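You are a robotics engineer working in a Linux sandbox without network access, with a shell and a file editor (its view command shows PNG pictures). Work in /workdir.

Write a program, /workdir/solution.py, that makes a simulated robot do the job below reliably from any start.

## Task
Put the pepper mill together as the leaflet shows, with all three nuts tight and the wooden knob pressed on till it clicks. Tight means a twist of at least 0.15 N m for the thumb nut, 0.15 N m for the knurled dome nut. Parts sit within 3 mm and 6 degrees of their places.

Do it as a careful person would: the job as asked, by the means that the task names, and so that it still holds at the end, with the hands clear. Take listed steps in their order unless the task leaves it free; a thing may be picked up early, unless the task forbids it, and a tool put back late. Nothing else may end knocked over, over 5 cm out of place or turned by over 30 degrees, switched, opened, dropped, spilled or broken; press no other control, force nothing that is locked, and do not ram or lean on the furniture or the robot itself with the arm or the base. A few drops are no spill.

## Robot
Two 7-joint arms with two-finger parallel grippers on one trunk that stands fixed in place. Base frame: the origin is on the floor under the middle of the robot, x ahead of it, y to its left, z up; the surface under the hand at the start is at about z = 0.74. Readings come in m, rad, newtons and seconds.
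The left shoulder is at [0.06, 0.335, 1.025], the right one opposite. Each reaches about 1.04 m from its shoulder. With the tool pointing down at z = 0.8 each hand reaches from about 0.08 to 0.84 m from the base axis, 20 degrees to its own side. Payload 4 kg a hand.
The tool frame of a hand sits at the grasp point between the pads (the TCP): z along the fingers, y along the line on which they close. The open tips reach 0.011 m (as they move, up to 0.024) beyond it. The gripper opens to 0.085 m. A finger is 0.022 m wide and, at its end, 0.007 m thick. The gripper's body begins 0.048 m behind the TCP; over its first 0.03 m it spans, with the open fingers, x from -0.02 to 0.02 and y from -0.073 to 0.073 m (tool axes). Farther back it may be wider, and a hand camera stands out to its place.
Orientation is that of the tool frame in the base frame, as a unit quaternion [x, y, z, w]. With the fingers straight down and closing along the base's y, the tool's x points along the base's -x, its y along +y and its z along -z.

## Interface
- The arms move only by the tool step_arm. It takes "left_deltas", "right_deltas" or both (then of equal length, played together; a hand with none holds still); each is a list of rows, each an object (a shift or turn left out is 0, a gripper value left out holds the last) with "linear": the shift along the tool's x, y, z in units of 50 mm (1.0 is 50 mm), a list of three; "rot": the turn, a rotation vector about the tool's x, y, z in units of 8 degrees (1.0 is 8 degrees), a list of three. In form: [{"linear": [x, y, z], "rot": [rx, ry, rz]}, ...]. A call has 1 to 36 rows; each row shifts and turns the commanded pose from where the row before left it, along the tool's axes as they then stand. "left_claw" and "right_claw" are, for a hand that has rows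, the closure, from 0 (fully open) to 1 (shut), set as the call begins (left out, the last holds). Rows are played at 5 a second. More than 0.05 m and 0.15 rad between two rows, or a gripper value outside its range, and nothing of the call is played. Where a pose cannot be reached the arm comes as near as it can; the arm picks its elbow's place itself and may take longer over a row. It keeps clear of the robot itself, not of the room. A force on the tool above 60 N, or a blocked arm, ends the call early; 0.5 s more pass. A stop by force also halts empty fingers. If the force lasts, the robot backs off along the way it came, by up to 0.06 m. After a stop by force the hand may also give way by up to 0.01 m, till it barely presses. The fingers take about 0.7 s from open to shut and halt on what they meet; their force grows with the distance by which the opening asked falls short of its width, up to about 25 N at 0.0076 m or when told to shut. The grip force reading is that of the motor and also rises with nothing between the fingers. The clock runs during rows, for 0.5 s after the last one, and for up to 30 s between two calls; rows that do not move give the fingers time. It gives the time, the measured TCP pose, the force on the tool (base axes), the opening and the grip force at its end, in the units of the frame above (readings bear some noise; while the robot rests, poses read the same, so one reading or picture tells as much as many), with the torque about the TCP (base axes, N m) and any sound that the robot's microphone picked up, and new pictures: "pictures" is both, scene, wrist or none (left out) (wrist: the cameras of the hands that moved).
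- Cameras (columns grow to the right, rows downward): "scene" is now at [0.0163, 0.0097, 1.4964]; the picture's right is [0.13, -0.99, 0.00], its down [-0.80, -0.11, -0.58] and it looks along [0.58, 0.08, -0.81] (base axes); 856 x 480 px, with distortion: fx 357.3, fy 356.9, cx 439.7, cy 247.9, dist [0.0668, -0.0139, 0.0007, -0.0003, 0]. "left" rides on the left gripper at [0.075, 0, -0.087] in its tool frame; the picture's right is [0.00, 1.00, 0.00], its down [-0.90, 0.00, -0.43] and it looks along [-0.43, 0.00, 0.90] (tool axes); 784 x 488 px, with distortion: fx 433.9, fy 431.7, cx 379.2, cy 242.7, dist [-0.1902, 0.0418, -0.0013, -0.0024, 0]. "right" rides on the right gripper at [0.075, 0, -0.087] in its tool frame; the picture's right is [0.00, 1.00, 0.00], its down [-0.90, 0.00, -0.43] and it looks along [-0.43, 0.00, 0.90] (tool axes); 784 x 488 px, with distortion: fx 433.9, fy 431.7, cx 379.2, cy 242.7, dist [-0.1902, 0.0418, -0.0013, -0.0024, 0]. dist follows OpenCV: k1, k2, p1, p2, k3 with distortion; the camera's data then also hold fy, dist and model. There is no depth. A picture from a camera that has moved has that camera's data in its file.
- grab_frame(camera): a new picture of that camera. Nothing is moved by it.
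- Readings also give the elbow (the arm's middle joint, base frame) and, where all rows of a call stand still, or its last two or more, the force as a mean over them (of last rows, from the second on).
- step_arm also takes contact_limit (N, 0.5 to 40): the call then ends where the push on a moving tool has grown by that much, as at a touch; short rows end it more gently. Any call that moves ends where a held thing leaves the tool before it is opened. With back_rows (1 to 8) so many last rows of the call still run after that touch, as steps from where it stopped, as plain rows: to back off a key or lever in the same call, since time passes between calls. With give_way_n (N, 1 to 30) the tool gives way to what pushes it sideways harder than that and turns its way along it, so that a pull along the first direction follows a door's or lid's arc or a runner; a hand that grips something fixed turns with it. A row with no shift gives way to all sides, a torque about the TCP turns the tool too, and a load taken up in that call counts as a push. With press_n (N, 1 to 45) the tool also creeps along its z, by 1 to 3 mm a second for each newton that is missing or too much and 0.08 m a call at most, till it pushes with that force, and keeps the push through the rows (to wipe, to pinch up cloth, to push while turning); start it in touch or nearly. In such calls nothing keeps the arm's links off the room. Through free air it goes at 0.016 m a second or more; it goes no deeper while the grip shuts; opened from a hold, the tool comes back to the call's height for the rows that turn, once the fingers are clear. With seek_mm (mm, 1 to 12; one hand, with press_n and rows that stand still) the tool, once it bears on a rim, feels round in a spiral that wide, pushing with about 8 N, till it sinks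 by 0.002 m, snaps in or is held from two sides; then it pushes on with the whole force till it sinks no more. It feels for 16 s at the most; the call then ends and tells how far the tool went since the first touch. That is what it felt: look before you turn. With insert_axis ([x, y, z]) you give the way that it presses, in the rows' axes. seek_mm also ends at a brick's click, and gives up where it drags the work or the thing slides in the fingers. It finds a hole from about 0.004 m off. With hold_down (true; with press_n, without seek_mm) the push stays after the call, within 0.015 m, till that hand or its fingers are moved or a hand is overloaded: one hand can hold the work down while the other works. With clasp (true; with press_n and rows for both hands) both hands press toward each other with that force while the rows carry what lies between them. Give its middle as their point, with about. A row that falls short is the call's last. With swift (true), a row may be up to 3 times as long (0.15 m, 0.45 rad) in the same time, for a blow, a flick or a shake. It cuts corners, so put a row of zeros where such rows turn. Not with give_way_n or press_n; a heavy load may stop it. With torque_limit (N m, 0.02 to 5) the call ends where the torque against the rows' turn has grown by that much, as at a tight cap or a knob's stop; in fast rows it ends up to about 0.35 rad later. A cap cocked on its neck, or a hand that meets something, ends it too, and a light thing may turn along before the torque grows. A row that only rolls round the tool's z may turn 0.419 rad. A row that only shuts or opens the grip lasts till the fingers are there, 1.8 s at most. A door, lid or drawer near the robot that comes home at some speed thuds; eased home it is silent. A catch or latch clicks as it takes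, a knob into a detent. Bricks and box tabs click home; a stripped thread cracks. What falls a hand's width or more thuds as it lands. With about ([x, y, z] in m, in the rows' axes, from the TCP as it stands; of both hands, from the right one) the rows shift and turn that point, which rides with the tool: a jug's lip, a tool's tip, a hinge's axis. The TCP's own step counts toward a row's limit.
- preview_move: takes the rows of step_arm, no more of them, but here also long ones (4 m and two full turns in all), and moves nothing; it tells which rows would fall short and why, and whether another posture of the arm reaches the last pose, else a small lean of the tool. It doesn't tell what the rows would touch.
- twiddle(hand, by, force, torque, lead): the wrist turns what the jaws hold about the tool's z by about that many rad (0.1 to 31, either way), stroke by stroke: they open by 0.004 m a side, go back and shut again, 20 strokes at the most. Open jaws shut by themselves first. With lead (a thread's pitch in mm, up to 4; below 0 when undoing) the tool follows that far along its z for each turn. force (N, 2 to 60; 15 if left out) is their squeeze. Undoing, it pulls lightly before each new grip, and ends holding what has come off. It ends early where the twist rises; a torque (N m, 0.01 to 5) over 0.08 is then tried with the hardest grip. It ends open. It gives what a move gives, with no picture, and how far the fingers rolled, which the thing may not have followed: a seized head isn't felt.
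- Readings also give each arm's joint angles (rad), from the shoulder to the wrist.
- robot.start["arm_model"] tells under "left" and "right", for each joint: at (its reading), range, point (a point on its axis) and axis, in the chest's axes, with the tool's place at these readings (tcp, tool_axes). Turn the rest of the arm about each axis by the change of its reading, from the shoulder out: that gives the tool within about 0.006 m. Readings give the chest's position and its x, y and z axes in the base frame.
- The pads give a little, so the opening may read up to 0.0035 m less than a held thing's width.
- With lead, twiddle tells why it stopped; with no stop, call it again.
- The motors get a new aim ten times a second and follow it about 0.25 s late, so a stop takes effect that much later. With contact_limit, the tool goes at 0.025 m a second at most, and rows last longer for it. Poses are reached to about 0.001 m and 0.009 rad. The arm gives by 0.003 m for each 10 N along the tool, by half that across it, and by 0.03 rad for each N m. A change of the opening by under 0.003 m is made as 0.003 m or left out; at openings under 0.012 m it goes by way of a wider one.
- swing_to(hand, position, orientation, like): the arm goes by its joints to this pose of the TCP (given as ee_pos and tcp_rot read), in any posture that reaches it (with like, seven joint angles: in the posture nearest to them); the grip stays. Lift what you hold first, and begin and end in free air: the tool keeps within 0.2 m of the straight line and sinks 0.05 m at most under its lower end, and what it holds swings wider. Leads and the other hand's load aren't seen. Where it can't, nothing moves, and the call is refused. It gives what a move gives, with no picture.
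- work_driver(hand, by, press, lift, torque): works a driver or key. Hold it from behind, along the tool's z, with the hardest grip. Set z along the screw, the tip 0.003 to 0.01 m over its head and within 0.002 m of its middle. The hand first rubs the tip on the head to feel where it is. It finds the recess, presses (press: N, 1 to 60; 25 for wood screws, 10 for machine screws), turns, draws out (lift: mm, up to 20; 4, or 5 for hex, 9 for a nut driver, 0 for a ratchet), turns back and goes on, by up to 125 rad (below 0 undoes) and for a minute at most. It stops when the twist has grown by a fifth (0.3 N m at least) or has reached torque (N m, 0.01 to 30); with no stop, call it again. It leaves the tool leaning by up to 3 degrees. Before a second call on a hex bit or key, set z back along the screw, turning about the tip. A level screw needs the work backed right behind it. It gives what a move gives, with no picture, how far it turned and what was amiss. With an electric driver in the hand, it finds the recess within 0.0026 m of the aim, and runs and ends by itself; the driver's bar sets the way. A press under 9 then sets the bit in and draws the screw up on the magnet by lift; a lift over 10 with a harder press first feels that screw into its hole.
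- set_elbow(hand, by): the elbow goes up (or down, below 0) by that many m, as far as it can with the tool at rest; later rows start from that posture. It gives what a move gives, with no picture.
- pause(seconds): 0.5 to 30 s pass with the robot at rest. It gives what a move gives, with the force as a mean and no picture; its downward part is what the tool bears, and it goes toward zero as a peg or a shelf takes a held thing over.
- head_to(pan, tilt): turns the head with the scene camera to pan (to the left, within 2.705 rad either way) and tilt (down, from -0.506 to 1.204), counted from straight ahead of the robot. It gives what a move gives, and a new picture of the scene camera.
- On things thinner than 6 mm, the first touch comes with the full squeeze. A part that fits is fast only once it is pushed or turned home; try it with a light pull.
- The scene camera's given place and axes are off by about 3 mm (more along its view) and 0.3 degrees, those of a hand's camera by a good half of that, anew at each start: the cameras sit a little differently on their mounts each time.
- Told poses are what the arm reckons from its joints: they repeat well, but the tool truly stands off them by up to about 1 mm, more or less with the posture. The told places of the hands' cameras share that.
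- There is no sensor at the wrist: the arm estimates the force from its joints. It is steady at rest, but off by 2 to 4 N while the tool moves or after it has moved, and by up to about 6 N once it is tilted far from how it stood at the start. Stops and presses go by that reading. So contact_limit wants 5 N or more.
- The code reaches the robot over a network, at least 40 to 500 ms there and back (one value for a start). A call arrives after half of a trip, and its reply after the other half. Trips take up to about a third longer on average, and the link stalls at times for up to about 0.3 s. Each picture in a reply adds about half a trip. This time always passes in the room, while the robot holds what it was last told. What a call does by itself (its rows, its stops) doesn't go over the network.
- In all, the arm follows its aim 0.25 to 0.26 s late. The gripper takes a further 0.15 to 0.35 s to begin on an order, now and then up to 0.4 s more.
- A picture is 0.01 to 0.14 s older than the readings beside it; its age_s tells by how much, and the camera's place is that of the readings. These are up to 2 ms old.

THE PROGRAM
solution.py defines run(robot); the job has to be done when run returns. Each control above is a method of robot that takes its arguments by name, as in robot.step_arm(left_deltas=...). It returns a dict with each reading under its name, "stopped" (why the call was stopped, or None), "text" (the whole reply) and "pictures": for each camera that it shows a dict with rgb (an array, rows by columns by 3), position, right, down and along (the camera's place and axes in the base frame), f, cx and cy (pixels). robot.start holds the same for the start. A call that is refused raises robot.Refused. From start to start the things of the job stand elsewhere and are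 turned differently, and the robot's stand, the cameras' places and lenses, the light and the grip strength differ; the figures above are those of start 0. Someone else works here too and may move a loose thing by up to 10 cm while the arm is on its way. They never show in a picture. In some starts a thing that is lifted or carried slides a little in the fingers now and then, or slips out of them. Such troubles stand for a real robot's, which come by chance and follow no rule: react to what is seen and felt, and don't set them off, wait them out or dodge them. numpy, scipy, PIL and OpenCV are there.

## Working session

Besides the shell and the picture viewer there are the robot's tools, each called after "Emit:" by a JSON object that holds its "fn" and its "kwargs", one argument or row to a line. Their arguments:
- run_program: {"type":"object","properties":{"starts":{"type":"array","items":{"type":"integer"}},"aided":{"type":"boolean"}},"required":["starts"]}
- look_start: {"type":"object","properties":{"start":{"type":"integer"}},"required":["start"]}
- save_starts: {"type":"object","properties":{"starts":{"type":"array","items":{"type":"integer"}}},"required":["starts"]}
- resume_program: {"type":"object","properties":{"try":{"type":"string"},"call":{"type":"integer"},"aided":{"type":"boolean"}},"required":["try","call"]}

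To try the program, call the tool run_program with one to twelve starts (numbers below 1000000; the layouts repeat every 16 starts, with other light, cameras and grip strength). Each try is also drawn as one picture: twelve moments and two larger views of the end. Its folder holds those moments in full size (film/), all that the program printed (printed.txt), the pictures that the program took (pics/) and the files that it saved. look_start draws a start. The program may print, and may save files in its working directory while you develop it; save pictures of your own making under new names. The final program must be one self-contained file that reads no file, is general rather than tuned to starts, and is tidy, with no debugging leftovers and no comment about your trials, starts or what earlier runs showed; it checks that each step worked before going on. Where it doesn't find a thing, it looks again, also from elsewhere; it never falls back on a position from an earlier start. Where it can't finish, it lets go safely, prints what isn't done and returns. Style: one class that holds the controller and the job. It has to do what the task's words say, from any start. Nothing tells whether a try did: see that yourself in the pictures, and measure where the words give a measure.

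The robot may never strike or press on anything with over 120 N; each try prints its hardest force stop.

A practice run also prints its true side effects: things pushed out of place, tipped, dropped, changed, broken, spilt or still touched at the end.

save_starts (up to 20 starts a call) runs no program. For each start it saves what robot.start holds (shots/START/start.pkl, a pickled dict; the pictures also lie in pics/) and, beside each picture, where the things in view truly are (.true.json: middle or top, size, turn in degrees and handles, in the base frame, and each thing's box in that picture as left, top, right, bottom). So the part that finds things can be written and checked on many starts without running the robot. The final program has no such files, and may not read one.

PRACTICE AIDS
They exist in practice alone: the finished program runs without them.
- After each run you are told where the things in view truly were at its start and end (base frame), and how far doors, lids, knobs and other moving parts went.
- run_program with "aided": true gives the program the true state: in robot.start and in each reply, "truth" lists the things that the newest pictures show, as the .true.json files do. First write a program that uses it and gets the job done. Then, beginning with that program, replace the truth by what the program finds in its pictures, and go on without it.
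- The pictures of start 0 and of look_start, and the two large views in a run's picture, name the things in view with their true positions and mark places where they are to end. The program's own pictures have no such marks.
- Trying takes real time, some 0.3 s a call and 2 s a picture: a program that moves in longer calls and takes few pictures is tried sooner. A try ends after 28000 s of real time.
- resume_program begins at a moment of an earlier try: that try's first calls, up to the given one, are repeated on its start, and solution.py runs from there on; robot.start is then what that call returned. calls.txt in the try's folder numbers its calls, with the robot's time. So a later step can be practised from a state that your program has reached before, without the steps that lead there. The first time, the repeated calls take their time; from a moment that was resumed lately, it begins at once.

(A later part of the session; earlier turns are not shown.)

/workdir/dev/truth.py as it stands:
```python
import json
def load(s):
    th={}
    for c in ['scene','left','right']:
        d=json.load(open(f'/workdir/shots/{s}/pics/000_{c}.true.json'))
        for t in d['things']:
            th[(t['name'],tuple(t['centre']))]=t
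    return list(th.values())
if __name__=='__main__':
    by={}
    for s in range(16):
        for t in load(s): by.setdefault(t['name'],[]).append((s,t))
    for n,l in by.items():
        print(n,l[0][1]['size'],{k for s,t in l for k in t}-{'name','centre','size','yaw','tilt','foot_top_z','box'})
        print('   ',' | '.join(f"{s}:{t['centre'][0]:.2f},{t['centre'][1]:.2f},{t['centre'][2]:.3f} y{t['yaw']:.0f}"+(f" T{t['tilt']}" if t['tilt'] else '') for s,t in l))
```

```bash
cd /workdir; cat dev/fake.py; cat dev/trace.py; cat dev/rec.py; cat dev/lib.py
```

```text
"""offline stand-in for the robot: ray-cast pictures, kinematic contacts. Only for catching program errors."""
import sys, os, glob, pickle, time, traceback
import truth as TR
for f in sorted(glob.glob('/workdir/src/[a-y]_*.py')): pass
src=''.join(open(f).read() for f in sorted(glob.glob('/workdir/src/[a-y]_*.py')))+open('/workdir/dev/rec.py').read()+'_CK=None\n_LIMIT=1e9\n'+open('/workdir/dev/trace.py').read()
open('/tmp/fake_src.py','w').write(src); exec(compile(src,'/tmp/fake_src.py','exec'))
NAMES={'pepper mill case':'case','mill drawer':'drawer','square outer burr':'burr','mill shaft':'shaft','cone burr':'cone','copper hopper':'hopper','mill bridge':'bridge','brass bush':'bush','steel collar':'collar','mill crank':'crank','thumb nut':'nut','knurled dome nut':'dome','wooden crank knob':'knob'}
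def layout(n):
    ts=TR.load(n); out=[]; g=lambda nm:[t for t in ts if t['name']==nm]
    sh=g('mill shaft')[0]; S=shift(*np.array(sh['centre'][:2])*1000,BOARD)@turn(Z*sh['yaw']); B=S@inverse(HOLDER_PLACE)
    rb=g('ribbed white board')[0]; R=shift(*np.array(rb['centre'][:2])*1000,TABLE)@turn(Z*rb['yaw'])
    fx=[('board',B),('board',R),('holder',S),('peg',B@PEG_PLACE),*[('rib',R@p) for p in RIB_PLACES]]
    for t in ts:
        k=NAMES.get(t['name'])
        if not k: continue
        c=np.array(t['centre'])*1000; ax=Y
        if t['tilt']:
            b=min((B,R),key=lambda T:norm(T[:2,3]-c[:2])); l=carry(inverse(b),c); o=b[:3,:3]@((X*np.sign(l[0])) if abs(l[0])>abs(l[1]) else Y*np.sign(l[1])); ax=np.cross(Z,o)
        T=pose(c)@turn(ax*t['tilt'])@turn(Z*t['yaw'])@pose(-SHAPES[k].middle)
        if not t['tilt']: T=placed(T,(*T[:2,3],round(t['foot_top_z'][0]*1000)))
        out.append(SimpleNamespace(kind=k,T=T))
    C=[t for t in out if t.kind=='case'][0].T
    far=max(carry(t.T,SHAPES[t.kind].skin[:,0])[:,0].max() for t in out if abs(t.T[1,3]-50)<215)
    fx.append(('leaflet',shift(max(far+25,C[0,3]+170),20,TABLE)@turn(-Z*90)))
    return fx,out
def cast(s,o,d):
    best=np.full(len(d),np.inf)
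    with np.errstate(all='ignore'):
        for cx,cy,r0,z0,r1,z1 in s.bands:
            sl=(r1-r0)/(z1-z0); px,py,pz=o[0]-cx,o[1]-cy,o[2]; r=r0+sl*(pz-z0); dr=sl*d[:,2]
            a=d[:,0]**2+d[:,1]**2-dr*dr; b=px*d[:,0]+py*d[:,1]-r*dr; c=px*px+py*py-r*r; root=np.sqrt(b*b-a*c)
            for t in((-b-root)/a,(-b+root)/a):
                z=pz+t*d[:,2]; ok=(t>5)&((z-z0)*(z-z1)<=0)&(t<best); best[ok]=t[ok]
        for h in s.hulls:
            rate=d@h[:,:3].T+1e-12; t=(h[:,3]-h[:,:3]@o)/rate
            en=np.where(rate<0,t,0).max(1); le=np.where(rate>0,t,1e9).min(1); ok=(en<le)&(en>5)&(en<best); best[ok]=en[ok]
    return best
class Fake:
    fake=True
    class Refused(Exception): pass
    def __init__(s,n,events=()):
        s.start=pickle.load(open(f'/workdir/shots/{n}/start.pkl','rb')); s.fx,s.things=layout(n); s.n=0; s.t=0; s.t0=time.time(); s.log=sys.stdout; s.events=dict(events)
        s.C=[t for t in s.things if t.kind=='case'][0]
        s.T={h:pose(np.array(s.start[h+'_ee_pos'])*1000,Rotation.from_quat(s.start[h+'_tcp_rot']).as_matrix()) for h in HANDS}
        s.g={h:85. for h in HANDS}; s.held={}; s.roll={h:180-np.degrees(s.start[h+'_joint angles'][6]) for h in HANDS}; s.rng=np.random.default_rng(n)
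        s.sh={h:np.array([60,335*SIDE[h],1025.]) for h in HANDS}; s.pic=s.start['pictures']['left']; p=s.pic
        px=np.stack(np.meshgrid(np.arange(784.),np.arange(488.)),-1).reshape(-1,1,2)
        fl=cv2.undistortPointsIter((px-(p['cx'],p['cy']))/(p['f'],p['fy']),np.eye(3),np.array(p['dist']),None,None,(3,30,1e-7))[:,0]
        s.rays=np.c_[fl,np.ones(len(fl))].reshape(488,784,3)
        s.cam=inverse(s.T['left'])@make_view(p).told
    def reply(s,stopped=None,**k):
        s.n+=1; o={'stopped':stopped,'text':'','time':s.t,'pictures':{},**k}
        for h in HANDS:
            o.update({h+'_ee_pos':s.T[h][:3,3]/1000,h+'_tcp_rot':Rotation.from_matrix(s.T[h][:3,:3]).as_quat(),h+'_finger_gap':s.g[h]/1000,h+'_gripper_force':30. if h in s.held else 0,h+'_force':[0,0,0],h+'_joint angles':[0]*6+[np.radians(180-s.roll[h])]})
        return o
    def pause(s,seconds): s.t+=seconds; return s.reply()
    def grab_frame(s,camera):
        E=s.T[camera]@s.cam; o=E[:3,3]; d=s.rays@E[:3,:3].T; p=s.pic
        v=SimpleNamespace(T=E,focal=np.array([p['f'],p['fy']]),centre=np.array([p['cx'],p['cy']]),dist=np.array(p['dist']))
        depth=np.where(d[...,2]<-.02,(TABLE-o[2])/np.minimum(d[...,2],-.02),3000.); col=np.zeros((488,784,3)); col[:]=(0,0,0)
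        items=[(SHAPES[k],T,PAINTS[PAINT_OF.get(k,'white')][0]) for k,T in s.fx+[(t.kind,t.T) for t in s.things]]+[(gripper(s.g[h]),s.T[h],(-.16,-.26,-1.8)) for h in HANDS]
        for sh,T,c in items:
            P=carry(T,sh.skin[::5,0]); P=P[(P-o)@E[:3,2]>15]
            if not len(P): continue
            q=project(v,P); lo=np.clip(q.min(0)-14,0,(784,488)).astype(int); hi=np.clip(q.max(0)+14,0,(784,488)).astype(int)
            if (hi<=lo).any(): continue
            w=np.s_[lo[1]:hi[1],lo[0]:hi[0]]; t=cast(sh,carry(inverse(T),o),d[w].reshape(-1,3)@T[:3,:3]).reshape(depth[w].shape)
            m=t<depth[w]; depth[w][m]=t[m]; col[w][m]=c
        P=d*depth[...,None]; nrm=unit(np.cross(np.gradient(P,axis=0),np.gradient(P,axis=1)))
        shade=0.55+0.45*np.abs(nrm@unit([-.3,.25,1]))
        G=np.log(150*shade)+col[...,2]; rgb=np.exp(np.dstack([G+.16+col[...,0],G,G-.25-col[...,1]]))
        rgb=np.clip(cv2.GaussianBlur(rgb,(0,0),.6)+s.rng.normal(0,1.5,rgb.shape),0,255).astype(np.uint8); cv2.imwrite(f'f{s.n+1:03d}.jpg',rgb[...,::-1])
        s.t+=.2; return s.reply(pictures={camera:{**p,'rgb':rgb,'position':o/1000,'right':E[:3,0],'down':E[:3,1],'along':E[:3,2]}})
    def claw(s,h,want):
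        if h in s.held:
            if want>s.g[h]+1: del s.held[h]; s.g[h]=want
            return
        if want<s.g[h]:
            pad=carry(s.T[h],Z*(tip_reach(want)-5))
            for t in s.things:
                if t.kind=='case': continue
                l=carry(inverse(s.T[h])@t.T,SHAPES[t.kind].skin[:,0]); pw=min(PINCHES[t.kind],key=lambda p:abs(p.width+SPARE-s.g[h])); w=pw.width
                if t.kind=='crank' and norm(pad-carry(t.T,(78,0,20)))<12 and want<6: s.g[h]=6; s.held[h]=(SimpleNamespace(kind='pin',T=None),np.eye(4)); return
                m=(abs(l[:,0])<11)&(l[:,2]<tip_reach(w)-1)&(l[:,2]>-10)&(abs(l[:,1])<s.g[h]/2)
                if m.sum()>8 and want<w and np.ptp(l[m,1])>w-6:
                    A=inverse(s.T[h])@t.T
                    if t.kind not in PERIOD and (t.kind!='hopper' or w>20): A=A@turn(Z*(bearing(A[1,:2])-90))
                    elif t.kind=='hopper': A=A@turn(Z*(bearing(carry(inverse(t.T),pad))+90))
                    elif t.kind=='burr' and abs(A[1,1])<.7: A=A@turn(Z*90)
                    B=squeezed(pw,A)@inverse(A)@inverse(s.T[h])@t.T
                    s.held[h]=(t,B); t.T=s.T[h]@B; s.g[h]=w; print('      grip',t.kind); return
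        s.g[h]=want
    def stop_z(s,t):
        l=inverse(s.C.T)@t.T
        if norm(l[:2,3])>100 or t.kind=='drawer': return carry(t.T,SHAPES[t.kind].skin[:,0])[:,2].min()-(TABLE if t.kind!='shaft' else BOARD)
        st=min([v for v in STEPS.values() if v.kind==t.kind],key=lambda v:norm(v.seat[:2,3]-l[:2,3]))
        off=norm(st.seat[:2,3]-l[:2,3]); z={'nut':130,'dome':154.4,'knob':152 if not s.events.get('clicked') else 147.6}.get(t.kind,st.seat[2,3])
        if off>2.2 or s.events.get('stick')==t.kind: z=st.ledges[0]
        return l[2,3]-z
    def step_arm(s,**k):
        hs=[h for h in HANDS if h+'_deltas' in k]; n=len(k[hs[0]+'_deltas']); assert 1<=n<=36 and all(len(k[h+'_deltas'])==n for h in hs); extra={}
        for h in hs:
            for r in k[h+'_deltas']: assert norm(r['linear'])<=1 and norm(r['rot'])*8<=8.59,r
            if h+'_claw' in k: s.claw(h,85*(1-k[h+'_claw']))
        ground=terrain(np.concatenate([carry(T,SHAPES[kk].skin[:,0]) for kk,T in s.fx+[(t.kind,t.T) for t in s.things if not any(t is x[0] for x in s.held.values())]]))
        warn=set(); bad=[]; p0={h:s.T[h][:3,3].round().tolist() for h in hs}; stopped=None; s.t+=.5
        for i in range(n):
            s.t+=max(.2,max(norm(k[h+'_deltas'][i]['linear'])*2 for h in hs)*('contact_limit' in k))
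            for h in hs:
                r=k[h+'_deltas'][i]; old=s.T[h]; s.T[h]=T=old@pose(np.array(r['linear'])*50)@turn(np.array(r['rot'])*8)
                st,b,ro=posture(h,s.sh[h],T); s.roll[h]+=wrapped(ro-s.roll[h])
                if st>733 or b>117 or abs(s.roll[h]-180)>175: warn.add(f'{h} reach '+('stretch' if st>733 else 'bend' if b>117 else 'roll')); bad.append((h[0],i,T[:3,3].round().tolist(),round(float(st)),round(float(b)),round(float(s.roll[h]))))
                if norm(T[:3,3]-old[:3,3])>16 and intrusion(ground,gripper_points(round(s.g[h]))*(1,1,1,0),[T])[0,0]>0: warn.add(f'{h} COLLIDES')
                if h in s.held and s.held[h][0].kind!='pin':
                    t,B=s.held[h]; t.T=T@B; d=s.stop_z(t)
                    if t.kind=='knob' and k.get('contact_limit',0)>=20 and d<0 and not s.events.get('clicked'): s.events['clicked']=True; extra['heard']='snap'; d=s.stop_z(t)
                    if d<0 and T[2,3]<old[2,3]: s.T[h]=moved(T,-Z*d); t.T=s.T[h]@B; stopped='force'; warn|={'UNGUARDED'} if 'contact_limit' not in k else set()
                    if s.events.get('drop')==t.kind and T[2,3]>830 and norm(T[:2,3]-old[:2,3])>10:
                        del s.events['drop'],s.held[h]; s.g[h]=0; stopped='left the tool'; t.T=resting(t.kind,shift(400,T[1,3]+30,0)@turn(Z*40)@turn(Y*s.events['tilt']),TABLE)
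                elif s.g[h]<1:
                    D=[t for t in s.things if t.kind=='drawer'][0]; l=carry(inverse(D.T),T[:3,3])
                    if abs(l[0])<15 and l[2]<45 and -30.5<l[1]<-15: D.T=D.T@shift(y=l[1]+30.5)
                if s.events.get('move') and h not in s.held:
                    t=[t for t in s.things if t.kind==s.events['move']][0]
                    if norm(T[:3,3]-t.T[:3,3])<(90 if t.kind!='case' else 300): t.T=moved(t.T,s.events['by']); del s.events['move']; print('      MOVED')
            if len(hs)==2 or i==n-1:
                a,b=(carry(s.T[h],gripper_points(round(s.g[h]))[::6,:3]) for h in HANDS)
                if cKDTree(a).query(b)[0].min()<18: warn.add('HANDS NEAR')
            if stopped: break
        if warn: print('   !!',s.n+1,*warn,'<'.join(f.name for f in traceback.extract_stack()[-2:-8:-1]),p0,bad[:1],len(bad),bad[-1:],'->',{h:(s.T[h][:3,3].round().tolist(),round(float(s.roll[h]))) for h in hs})
        return s.reply(stopped,**extra)
    def twiddle(s,hand,**k):
        s.t+=60; t=min([t for t in s.things if t.kind in('nut','dome')],key=lambda t:norm(t.T[:3,3]-s.T[hand][:3,3])); l=inverse(s.C.T)@t.T
        print('      twiddle off',carry(inverse(t.T),s.T[hand][:3,3])); d=min(2.5,l[2,3]-(122.8 if t.kind=='nut' else 147.6)); t.T=moved(t.T,-Z*d); s.T[hand]=moved(s.T[hand],-Z*d); s.g[hand]=36
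        return s.reply('the twist at the wrist rose to the torque asked for' if d<2.5 else None,**{'fingers rolled':d*6.3})
_like=likeness
def likeness(tones,kind): return _like(tones,'collar' if kind=='dome' else kind)
def _cal(s,hand,views):
    tones=np.concatenate([table_tones(v) for v in views]); s.tint[hand]=np.median(tones[tones[:,1]>np.percentile(tones[:,1],45)],0)[:2]
    for v in views: balance(v,s.tint[hand])
Dev.calibrate=_cal
def oracle(r):
    def survey(s):
        s.surveys+=1; s.case=r.C.T.copy(); s.fixtures=r.fx; s.tint={h:np.array([.155,.24]) for h in HANDS}
        s.loose=[SimpleNamespace(kind=t.kind,T=t.T.copy()) for t in r.things if t.kind!='case' and not any(norm(t.T[:3,3]-(s.case@T)[:3,3])<10 for T in s.fitted.values()) and not any(t is x[0] for x in r.held.values())]
    Dev.survey=survey
def blind(r):
    oracle(r); near=lambda k,T:min([t for t in r.things if t.kind==k],key=lambda t:norm(t.T[:3,3]-T[:3,3]))
    Dev.look=lambda s,h,screens=():SimpleNamespace()
    Dev.match=lambda s,v,p:near(p.kind,p.T).T.copy(); Dev.recheck=lambda *a:None; Dev.sight=lambda *a:None; Dev.find_case=lambda s:None
    def gauge(s,hand,name):
        if s.held: s.check_grip(); return s.carried()
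        t=near(STEPS[name].kind,s.case@s.fitted[name]); s.fitted[name]=placed(s.fitted[name],(inverse(s.case)@t.T)[:3,3]); return s.fitted[name]
    Dev.gauge=gauge
if __name__=='__main__':
    for n in sys.argv[2].split(','):
        os.makedirs(f'/tmp/fake{n}',exist_ok=True); os.chdir(f'/tmp/fake{n}'); r=Fake(int(n),eval(sys.argv[3]) if len(sys.argv)>3 else {}); print('=== layout',n)
        {'blind':blind,'oracle':oracle,'full':lambda r:0}[sys.argv[1]](r); run(r); print('sim time',round(r.t))
        print(' | '.join(f"{t.kind} {(inverse(r.C.T)@t.T)[:3,3]}" for t in r.things))
np.set_printoptions(precision=1,suppress=True,linewidth=200)
class _Over(Exception): pass
class Dev(MillBuilder):
    finished=None
    def say(s,*a): print('   #',*[f'{x:.2f}' if isinstance(x,float) else x for x in a],file=s.robot.log,flush=True)
    def where(s,kind,T): return f"{carry(T,SHAPES[kind].middle)} T{angle(T[:3,2],Z):.0f} y{bearing(T[:3,0]):.0f}"
    def told(s,T):
        l,y=lean_and_yaw(T); return f"{T[:3,3]} lean {norm(l):.0f} yaw {y:.0f}"
    def checkpoint(s,tag):
        _pickle.dump({k:v for k,v in vars(s).items() if k not in('robot','state')},open(f'ck_{s.robot.n:03d}.pkl','wb')); s.say('CHECKPOINT',tag,s.robot.n,f'cpu {_time.process_time():.0f}')
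        if _time.time()-s.robot.t0>_LIMIT: raise _Over
    def trace_trouble(s,name,e):
        s.say('TROUBLE',name,e); print(s.robot.n,'TROUBLE',name,str(e)[:150]); s.checkpoint('trouble')
    def trace_gauge(s,name,views,things,poses,supports,names):
        C=poses[0]; d=inverse(things[0][1])@C; out=[f'case {supports[0]:.2f} d{d[:3,3]} {bearing(d[:3,0]):.1f}']
        for n,th,T,u in zip(names+['HELD'],things[1:],poses[1:],supports[1:]):
            l=inverse(C)@T; out.append(f'| {n} {u:.2f} {l[:3,3]} lean{turn_vector(swing(Z,l[:3,2]))[:2]} y{bearing(l[:3,0]):.1f}'+(f' d{carry(inverse(th[1]@th[2]),carry(T,th[2][:3,3]))}' if n=='HELD' else ''))
        s.say('gauge',name,*out)
        _pickle.dump({'name':name,'names':names,'fitted':list(s.fitted),'held':s.held.part.kind if s.held else None,'ns':[v.n for v in views],'cams':[v.T for v in views],'mount':s.mount,'before':[t[1:] for t in things],'poses':poses,'screens':[(k,T) for k,T in s.fixtures if k in('leaflet','holder')]},open(f'g{s.robot.n:03d}.pkl','wb'))
def run(robot):
    r=robot if type(robot).__name__=='Fake' else _Recorder(robot)
    if _CK:
        d=Dev.__new__(Dev); vars(d).update(_CK['vars']); d.robot=r; d.state=dict(robot.start); r.n=_CK['n']
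    else: d=Dev(r); d.finished=[]
    try: d.build()
    except _Over: print('time limit')
    print('wall',round(_time.time()-r.t0),'cpu',round(_time.process_time()),'calls',r.n,'done',len(d.finished))


import pickle as _pickle, time as _time, sys as _sys
class _Recorder:
    def __init__(s, robot):
        s._r = robot; s.start = robot.start; s.Refused = robot.Refused; s.n = 0; s.st = dict(robot.start); s.t0 = _time.time()
        s.log = open('log.txt', 'w'); s._save(robot.start, 'start')
    def _save(s, o, who):
        for c, p in (o.get('pictures') or {}).items():
            q = {k: v for k, v in p.items() if k != 'rgb'}; q['png'] = cv2.imencode('.png', p['rgb'], [16, 3])[1]
            _pickle.dump({'pic': q, 'truth': o.get('truth'), 'who': who, 'st': {k: v for k, v in s.st.items() if k not in ('pictures', 'text', 'truth')}}, open(f'v{s.n:03d}{c[0]}.pkl', 'wb'))
    def __getattr__(s, name):
        def call(**k):
            f = _sys._getframe(1); who = []
            while f and len(who) < 7 and f.f_code.co_name != 'run': who.append(f.f_code.co_name); f = f.f_back
            who = '<'.join(w for w in who if w not in ('play', 'go', 'look', '<lambda>', '<listcomp>', '<genexpr>'))
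            s.n += 1
            try: o = getattr(s._r, name)(**k)
            except Exception as e:
                print(s.n, name, who, 'REFUSED', e, file=s.log, flush=True); raise
            s.st.update(o); s._save(o, who)
            args = {a: (len(b) if a.endswith('deltas') else round(b, 3) if isinstance(b, float) else b) for a, b in k.items()}
            hs = [h for h in ('left', 'right') if h + '_deltas' in k or k.get('hand') == h]
            known = ('ee_pos', 'tcp_rot', 'force', 'moment', 'finger_gap', 'joint angles', 'elbow', 'chest position', 'chest axes', 'head pan, tilt', 'time')
            extra = [l for l in o.get('text', '').split('\n') if not l.split(':')[0].endswith(known) and 'allow a turn' not in l] if name != 'grab_frame' else []
            print(s.n, f"t={s.st['time']} w={_time.time() - s.t0:.0f}", name, who, args, *[f"{h[0]}:{np.round(np.array(s.st[h + '_ee_pos']) * 1000, 1).tolist()} F{s.st[h + '_force']} g{s.st[h + '_finger_gap'] * 1000:.1f}/{s.st[h + '_gripper_force']} q67={s.st[h + '_joint angles'][5:]}" for h in hs], 'STOP ' + str(o['stopped']) if o.get('stopped') else '', *extra, file=s.log, flush=True)
            return o
        return call
import glob,pickle,sys,time,json
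_src=''.join(open(f).read() for f in sorted(glob.glob('/workdir/src/[a-y]_*.py'))); open('/tmp/lib_src.py','w').write(_src); exec(compile(_src,'/tmp/lib_src.py','exec'))
from meas import L,tile
np.set_printoptions(precision=2,suppress=True,linewidth=200)
NAMES={'pepper mill case':'case','mill drawer':'drawer','square outer burr':'burr','mill shaft':'shaft','cone burr':'cone','copper hopper':'hopper','mill bridge':'bridge','brass bush':'bush','steel collar':'collar','mill crank':'crank','thumb nut':'nut','knurled dome nut':'dome','wooden crank knob':'knob'}
MID={'case':(0,5,67.5),'drawer':(0,44.5,17),'burr':(0,0,15),'shaft':(0,0,54.5),'cone':(0,0,21),'hopper':(0,0,20),'bridge':(0,0,4),'bush':(0,0,8.5),'collar':(0,0,4),'crank':(37.5,0,13),'nut':(0,0,7),'dome':(0,0,9.5),'knob':(0,0,17)}
def tpose(t):
    k=NAMES[t['name']]; return pose(np.array(t['centre'])*1000)@turn(Z*t['yaw'])@pose(-np.array(MID[k],float))
def toolT(st,h): return pose(np.array(st[h+'_ee_pos'])*1000,Rotation.from_quat(st[h+'_tcp_rot']).as_matrix())
def loadview(f,h=None,corr=np.eye(4)):
    a=L(f); v=make_view(a['pic'],corr); v.raw=a['pic']['rgb']; v.truth=a.get('truth'); v.st=a['st']
    v.screens=[(gripper(a['st'][k+'_finger_gap']*1000),toolT(a['st'],k)) for k in('left','right')]
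    return v
def overlay(v,things,size=420,pad=12,screens=(),gamma=0.7,box=None,dots=True):
    pts=[]
    for k,(s,T) in enumerate(things):
        p,w=outline(v,s,T,[*screens,*things[:k],*things[k+1:]])
        if len(p):
            px,n=in_picture(v,T,s.edges[p]); o,c=nearest_edges(v,px,n,2.0); pts.append(np.c_[px,o,c])
    pts=np.concatenate(pts) if pts else np.array([[392,244,0,0.]])
    lo,hi=(pts[:,:2].min(0)-pad,pts[:,:2].max(0)+pad) if box is None else (np.array(box[:2]),np.array(box[2:]))
    k=size/max(hi-lo); c=(lo+hi)/2; wh=np.ceil((hi-lo)*k).astype(int)
    M=np.array([[-k,0,wh[0]/2+k*c[0]],[0,-k,wh[1]/2+k*c[1]]])
    im=cv2.warpAffine((255*(v.raw/255.)**gamma).astype(np.uint8),M,tuple(wh),flags=cv2.INTER_CUBIC)
    for x,y,o,cl in pts if dots else []:
        q=M@[x,y,1]; cv2.circle(im,(int(q[0]*16),int(q[1]*16)),16,(0,255,0) if abs(o)<0.8 and cl>0.3 else (255,0,255) if cl>0.3 else (0,120,255),-1,cv2.LINE_AA,4)
    return im
def label(im,t):
    cv2.putText(im,t,(2,12),0,0.45,(0,0,0),3); cv2.putText(im,t,(2,12),0,0.45,(255,255,0),1); return im
def show(T): return f"p{T[:3,3]} tilt {angle(T[:3,2],Z):.1f} yaw {bearing(T[:3,0]):.1f}"

def startview(s,h):
    st=pickle.load(open(f'/workdir/shots/{s}/start.pkl','rb')); v=make_view(st['pictures'][h]); v.raw=st['pictures'][h]['rgb']; v.st=st; return v
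class Rec(MillBuilder):
    """a recorded run: views with calibrated mounts"""
    def __init__(s,d):
        s.d=d='/workdir/runs/'+d; s.files=sorted(glob.glob(d+'/v[0-9]*.pkl')); s.mount={h:np.eye(4) for h in HANDS}; s.tint={}
        ck=sorted(glob.glob(d+'/ck_*.pkl')); v=pickle.load(open(ck[-1],'rb')) if ck else {}
        if isinstance(v,dict) and v.get('tint'): s.mount,s.tint=v['mount'],v['tint']; return
        for h in HANDS:
            vs=[s.view(f) for f in [f for f in s.files if f[-5]==h[0]][:3]]; s.state=vs[0].st; s.calibrate(h,vs)
    def say(s,*a): pass
    def view(s,f):
        if not isinstance(f,str): f=[x for x in s.files if int(x[-8:-5])==f and x[-5]!='s'][0]
        h={'l':'left','r':'right'}[f[-5]]; v=loadview(f,corr=s.mount[h]); v.tool=toolT(v.st,h); v.hand=h; v.n=int(f[-8:-5])
        if h in s.tint: balance(v,s.tint[h])
        return v
```

```bash
cd /workdir; cat dev/lg.py; for s in 3 5 6; do echo == $s; grep -n "twiddle" runs/014_start$s/log.txt | cut -c1-420 | head -12; done
```

```text
import sys,re
run,a,b=sys.argv[1],int(sys.argv[2]),int(sys.argv[3]); on=False
for l in open(f'/workdir/runs/{run}/log.txt'):
    m=re.match(r'(\d+) t=(\S+) w=\d+ (\S+) (\S+) (.*)',l)
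    if m:
        n=int(m[1]); on=a<=n<=b
        if on and m[3]!='grab_frame':
            r=m[5]; r=re.sub(r'STOP stopped in row (\d+) \(\w+ hand\): (.{0,34}).*?(heard: .*)?$',r'STOP@\1 \2 \3',r); r=re.sub(r" q67=\[.*?\]",'',r); r=r.replace("'",'').replace('_deltas','').replace('contact_limit','lim')
            print(n,m[2],'<'.join(m[4].split('<')[:3]),r[:170].rstrip())
    elif on and l.startswith('   #'): print(l[3:].rstrip()[:240])
== 3
== 5
438:313 t=812.3 w=1805 twiddle tighten<assemble<persist<build {'hand': 'left', 'by': 31, 'force': 15, 'torque': 0.25, 'lead': 1.0} l:[594.1, 72.7, 895.9] F[-1.1, 1.3, -1.3] g37.2/0.1 q67=[1.297, 2.789]  fingers rolled: 17.802 strokes: 6
439:314 t=872.5 w=1894 twiddle tighten<assemble<persist<build {'hand': 'left', 'by': 31, 'force': 15, 'torque': 0.25, 'lead': 1.0} l:[594.8, 72.9, 894.7] F[-1.1, -0.2, -1.5] g36.4/0.1 q67=[1.302, 2.789]  fingers rolled: 12.566 strokes: 5
440:315 t=932.6 w=2033 twiddle tighten<assemble<persist<build {'hand': 'left', 'by': 31, 'force': 15, 'torque': 0.25, 'lead': 1.0} l:[594.6, 73.7, 893.6] F[-1.5, 1.0, -0.8] g35.1/0.0 q67=[1.208, 1.131] STOP the twist at the wrist rose to the torque asked for fingers rolled: 8.535 strokes: 6 stopped: the twist at the wrist rose to the torque asked for
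441:316 t=944.4 w=2062 twiddle tighten<assemble<persist<build {'hand': 'left', 'by': 31, 'force': 15, 'torque': 0.25, 'lead': 1.0} l:[594.6, 73.6, 893.8] F[-1.2, 0.5, -0.7] g35.1/0.1 q67=[1.21, 1.189] STOP the twist at the wrist rose to the torque asked for fingers rolled: 0.035 strokes: 2 stopped: the twist at the wrist rose to the torque asked for
552:394 t=1211.0 w=2594 twiddle tighten<assemble<persist<build {'hand': 'right', 'by': 31, 'force': 15, 'torque': 0.25, 'lead': 1.0} r:[599.0, -26.8, 894.6] F[-0.6, 1.1, 0.8] g35.1/0.0 q67=[1.292, -2.824]  fingers rolled: 13.614 strokes: 5
553:395 t=1283.3 w=2734 twiddle tighten<assemble<persist<build {'hand': 'right', 'by': 31, 'force': 15, 'torque': 0.25, 'lead': 1.0} r:[598.1, -26.6, 893.1] F[-2.4, -0.6, 0.8] g35.1/0.0 q67=[1.293, -2.827]  fingers rolled: 15.708 strokes: 6
554:396 t=1339.5 w=2842 twiddle tighten<assemble<persist<build {'hand': 'right', 'by': 31, 'force': 15, 'torque': 0.25, 'lead': 1.0} r:[598.1, -26.9, 892.5] F[-0.4, -0.8, 0.8] g35.6/0.1 q67=[1.267, -2.178] STOP the twist at the wrist rose to the torque asked for fingers rolled: 8.657 strokes: 5 stopped: the twist at the wrist rose to the torque asked for
555:397 t=1378.3 w=2926 twiddle tighten<assemble<persist<build {'hand': 'right', 'by': 31, 'force': 15, 'torque': 0.25, 'lead': 1.0} r:[600.4, -26.1, 893.4] F[0.0, 0.1, 0.3] g36.4/0.1 q67=[1.246, 0.012] STOP the twist at the wrist rose to the torque asked for fingers rolled: 3.857 strokes: 4 stopped: the twist at the wrist rose to the torque asked for
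556:398 t=1390.1 w=2948 twiddle tighten<assemble<persist<build {'hand': 'right', 'by': 31, 'force': 15, 'torque': 0.25, 'lead': 1.0} r:[600.1, -25.4, 893.7] F[0.6, -1.1, -1.2] g35.1/0.1 q67=[1.25, -0.016] STOP the twist at the wrist rose to the torque asked for fingers rolled: 0.017 strokes: 2 stopped: the twist at the wrist rose to the torque asked for
629:452 t=1565.0 w=3165 twiddle tighten<assemble<persist<build {'hand': 'right', 'by': 31, 'force': 15, 'torque': 0.25, 'lead': 1.0} r:[617.4, -91.7, 894.0] F[-0.8, 1.1, 0.0] g0.0/28.2 q67=[1.23, -0.874] STOP the jaws are shut, and hold nothing fingers rolled: 0.0 strokes: 0 stopped: the jaws are shut, and hold nothing
650:468 t=1601.5 w=3209 twiddle tighten<assemble<persist<build {'hand': 'right', 'by': 31, 'force': 15, 'torque': 0.25, 'lead': 1.0} r:[612.3, -87.9, 896.8] F[0.0, 1.3, 2.9] g0.0/29.6 q67=[1.222, -0.89] STOP the jaws are shut, and hold nothing fingers rolled: 0.0 strokes: 0 stopped: the jaws are shut, and hold nothing
671:484 t=1638.4 w=3251 twiddle tighten<assemble<persist<build {'hand': 'right', 'by': 31, 'force': 15, 'torque': 0.25, 'lead': 1.0} r:[616.5, -92.8, 890.5] F[0.3, -0.2, 1.7] g0.0/29.8 q67=[1.211, -0.883] STOP the jaws are shut, and hold nothing fingers rolled: 0.0 strokes: 0 stopped: the jaws are shut, and hold nothing
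== 6
469:341 t=733.4 w=1732 twiddle tighten<assemble<persist<build {'hand': 'right', 'by': 31, 'force': 15, 'torque': 0.25, 'lead': 1.0} r:[651.0, -26.8, 893.1] F[0.6, 0.4, -0.7] g35.1/0.0 q67=[1.447, -2.742]  fingers rolled: 16.406 strokes: 6
470:342 t=806.5 w=1862 twiddle tighten<assemble<persist<build {'hand': 'right', 'by': 31, 'force': 15, 'torque': 0.25, 'lead': 1.0} r:[650.7, -26.2, 889.5] F[1.0, 0.4, -0.4] g35.1/0.1 q67=[1.44, -2.731]  fingers rolled: 15.708 strokes: 6
472:344 t=846.8 w=1937 twiddle tighten<assemble<persist<build {'hand': 'right', 'by': 31, 'force': 15, 'torque': 0.25, 'lead': 1.0} r:[651.1, -26.4, 890.4] F[0.3, 1.6, 0.2] g35.7/0.0 q67=[1.414, -2.238] STOP the twist at the wrist rose to the torque asked for fingers rolled: 5.76 strokes: 4 stopped: the twist at the wrist rose to the torque asked for
474:346 t=867.7 w=1983 twiddle tighten<assemble<persist<build {'hand': 'right', 'by': 31, 'force': 15, 'torque': 0.25, 'lead': 1.0} r:[651.5, -26.3, 890.7] F[-0.1, 1.4, -0.5] g36.0/0.1 q67=[1.426, 0.634] STOP the twist at the wrist rose to the torque asked for fingers rolled: 0.017 strokes: 2 stopped: the twist at the wrist rose to the torque asked for
535:392 t=1011.2 w=2248 twiddle tighten<assemble<persist<build {'hand': 'right', 'by': 31, 'force': 15, 'torque': 0.25, 'lead': 1.0} r:[651.1, -25.8, 891.3] F[-1.0, 1.2, -0.2] g36.5/0.1 q67=[1.442, 0.52] STOP the twist at the wrist rose to the torque asked for fingers rolled: 0.035 strokes: 2 stopped: the twist at the wrist rose to the torque asked for
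591:433 t=1156.1 w=2562 twiddle tighten<assemble<persist<build {'hand': 'right', 'by': 31, 'force': 15, 'torque': 0.25, 'lead': 1.0} r:[627.3, -124.0, 892.1] F[-0.1, -0.1, -0.2] g35.1/0.0 q67=[1.264, -2.751]  fingers rolled: 16.581 strokes: 6
592:434 t=1227.9 w=2709 twiddle tighten<assemble<persist<build {'hand': 'right', 'by': 31, 'force': 15, 'torque': 0.25, 'lead': 1.0} r:[627.6, -122.8, 888.2] F[0.2, 0.8, -0.1] g34.8/0.1 q67=[1.258, -2.738]  fingers rolled: 15.708 strokes: 6
594:436 t=1270.3 w=2794 twiddle tighten<assemble<persist<build {'hand': 'right', 'by': 31, 'force': 15, 'torque': 0.25, 'lead': 1.0} r:[626.1, -123.7, 889.2] F[0.0, 0.2, 0.1] g35.1/0.0 q67=[1.229, -2.046] STOP the twist at the wrist rose to the torque asked for fingers rolled: 6.021 strokes: 4 stopped: the twist at the wrist rose to the torque asked for
596:438 t=1282.8 w=2817 twiddle tighten<assemble<persist<build {'hand': 'right', 'by': 31, 'force': 15, 'torque': 0.25, 'lead': 1.0} r:[626.2, -123.6, 891.3] F[0.8, 0.5, 0.0] g35.1/0.0 q67=[1.239, -2.103] STOP the twist at the wrist rose to the torque asked for fingers rolled: 0.017 strokes: 2 stopped: the twist at the wrist rose to the torque asked for
```

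```bash
cd /workdir; for s in 1 2 3 4 5 6 7 9 10 11 13 15; do echo == $s $(grep -c . runs/014_start$s/log.txt); grep "CHECKPOINT" runs/014_start$s/log.txt | awk '{printf "%s%s:%s ", $3, ($4 ~ /^[0-9]+$/ ? "" : "_" $4), $(NF-2)}'; echo; done
```

```text
== 1 197
drawer:0 trouble:73 trouble:81 trouble:89 trouble:97 trouble:105 trouble:113 trouble:122 trouble:130 
== 2 196
drawer:0 trouble:73 trouble:81 trouble:89 trouble:97 trouble:105 trouble:113 trouble:121 trouble:129 
== 3 523
drawer:0 trouble:26 trouble:74 trouble:114 trouble:154 trouble:194 trouble:234 trouble:274 trouble:314 
== 4 196
drawer:0 trouble:73 trouble:81 trouble:89 trouble:97 trouble:105 trouble:113 trouble:121 trouble:129 
== 5 681
drawer:0 outer_burr:106 shaft:134 cone_burr:162 hopper:200 bridge:228 left_thumb:262 trouble:274 right_thumb:320 trouble:333 trouble:402 trouble:413 trouble:423 trouble:433 trouble:456 trouble:472 trouble:488 
== 6 1216
drawer:0 trouble:64 trouble:99 outer_burr:144 shaft:175 cone_burr:203 hopper:241 bridge:270 left_thumb:304 trouble:350 trouble:362 trouble:373 right_thumb:396 bush:442 trouble:531 collar:563 crank:594 trouble:679 trouble:703 trouble:726 trouble:769 trouble:793 trouble:815 trouble:856 trouble:880 
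== 7 1168
drawer:0 outer_burr:91 shaft:121 cone_burr:149 hopper:187 bridge:215 left_thumb:249 right_thumb:293 bush:340 collar:393 crank:470 trouble:555 dome_nut:574 trouble:659 trouble:723 trouble:773 trouble:824 knob:899 
== 9 198
drawer:0 trouble:74 trouble:82 trouble:90 trouble:98 trouble:106 trouble:114 trouble:123 trouble:131 
== 10 196
drawer:0 trouble:73 trouble:81 trouble:89 trouble:97 trouble:105 trouble:113 trouble:121 trouble:129 
== 11 1411
drawer:0 outer_burr:92 trouble:128 trouble:150 trouble:172 shaft:211 cone_burr:239 hopper:277 bridge:305 left_thumb:339 right_thumb:391 bush:435 collar:472 crank:531 trouble:616 trouble:691 trouble:766 trouble:860 trouble:935 trouble:1009 trouble:1031 trouble:1038 
== 13 764
drawer:0 outer_burr:74 shaft:102 cone_burr:130 trouble:195 trouble:235 trouble:294 trouble:343 trouble:383 trouble:433 trouble:482 trouble:522 
== 15 846
drawer:0 trouble:64 outer_burr:109 shaft:137 cone_burr:165 trouble:238 trouble:278 trouble:328 hopper:389 bridge:420 left_thumb:454 right_thumb:498 trouble:512 trouble:527 trouble:534 trouble:541 trouble:548 trouble:555 trouble:562 trouble:569 
```

```bash
cd /workdir; grep -H "no longer\|left the tool\|leaves\|slipped\|thud" runs/01[0-4]_start*/log.txt | grep -v "TROUBLE.*no longer" | sed 's/runs\///; s/\/log.txt//; s/q67=\[[^]]*\]//g' | cut -c1-330 | head -50
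```

```text
012_start12:305 t=619.6 w=1432 step_arm travel<bring<fit<assemble<persist<build {'left_deltas': 29} l:[369.2, 434.0, 1029.3] F[0.6, 0.3, -1.2] g0.0/35.1  STOP stopped in row 6 (left hand): the held thing left the tool; the commanded pose is now the measured one heard: thud stopped in row 6 (left hand): the held thing left the to
012_start12:   # TROUBLE hopper stopped in row 6 (left hand): the held thing left the tool; the commanded pose is now the measured one
012_start14:158 t=335.0 w=853 step_arm travel<park<clear_hands<persist<build {'left_deltas': 16, 'right_deltas': 16} l:[350.1, 499.7, 1042.0] F[-2.5, -0.5, 1.3] g0.0/19.6  r:[381.9, -406.5, 1022.4] F[0.2, -1.5, 0.2] g85.2/0.1  STOP stopped in row 12 (left hand): the held thing left the tool; the commanded pose is now the measure
012_start14:   # TROUBLE shaft stopped in row 12 (left hand): the held thing left the tool; the commanded pose is now the measured one
012_start5:94 t=230.2 w=587 step_arm travel<bring<fit<assemble<persist<build {'left_deltas': 34} l:[451.8, 225.8, 942.3] F[-0.2, 0.3, -0.8] g29.6/0.1  STOP stopped in row 4 (left hand): the held thing left the tool; the commanded pose is now the measured one stopped in row 4 (left hand): the held thing left the tool; the command
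012_start5:   # TROUBLE outer burr stopped in row 4 (left hand): the held thing left the tool; the commanded pose is now the measured one
012_start5:273 t=656.5 w=1417 step_arm travel<park<clear_hands<persist<build {'left_deltas': 28, 'right_deltas': 28} l:[423.3, 311.7, 1016.1] F[-1.7, 0.2, -2.6] g0.0/29.9  r:[350.5, -500.4, 1039.4] F[0.0, 0.6, 1.2] g85.3/0.1  STOP stopped in row 17 (left hand): the held thing left the tool; the commanded pose is now the measured
012_start5:   # TROUBLE hopper stopped in row 17 (left hand): the held thing left the tool; the commanded pose is now the measured one
012_start8:72 t=155.4 w=442 step_arm travel<bring<fit<assemble<persist<build {'left_deltas': 10} l:[523.7, 38.4, 942.6] F[-0.9, -1.8, -0.6] g0.0/28.6  STOP stopped in row 6 (left hand): the held thing left the tool; the commanded pose is now the measured one stopped in row 6 (left hand): the held thing left the tool; the command
012_start8:   # TROUBLE drawer stopped in row 6 (left hand): the held thing left the tool; the commanded pose is now the measured one
014_start15:512 t=1460.5 w=3269 step_arm travel<bring<fit<assemble<persist<build {'left_deltas': 31} l:[585.9, -48.0, 884.7] F[1.5, 0.0, -0.8] g0.0/21.0  STOP stopped in row 10 (left hand): the held thing left the tool; the commanded pose is now the measured one heard: thud stopped in row 10 (left hand): the held thing left the 
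014_start15:   # TROUBLE right thumb nut stopped in row 10 (left hand): the held thing left the tool; the commanded pose is now the measured one
014_start5:274 t=654.9 w=1575 step_arm take<fetch<assemble<persist<build {'right_deltas': 5} r:[714.3, -4.5, 812.3] F[0.1, 0.9, 0.5] g0.0/27.2  STOP stopped in row 5 (right hand): the held thing left the tool; the commanded pose is now the measured one stopped in row 5 (right hand): the held thing left the tool; the commanded po
014_start5:   # TROUBLE left thumb nut the nut slipped out of the fingers
014_start5:333 t=986.0 w=2143 step_arm travel<bring<fit<assemble<persist<build {'right_deltas': 14} r:[648.3, -18.4, 912.7] F[0.5, 1.0, -0.4] g0.0/27.6  STOP stopped in row 8 (right hand): the held thing left the tool; the commanded pose is now the measured one heard: thud stopped in row 8 (right hand): the held thing left the t
014_start5:   # TROUBLE right thumb nut stopped in row 8 (right hand): the held thing left the tool; the commanded pose is now the measured one
```

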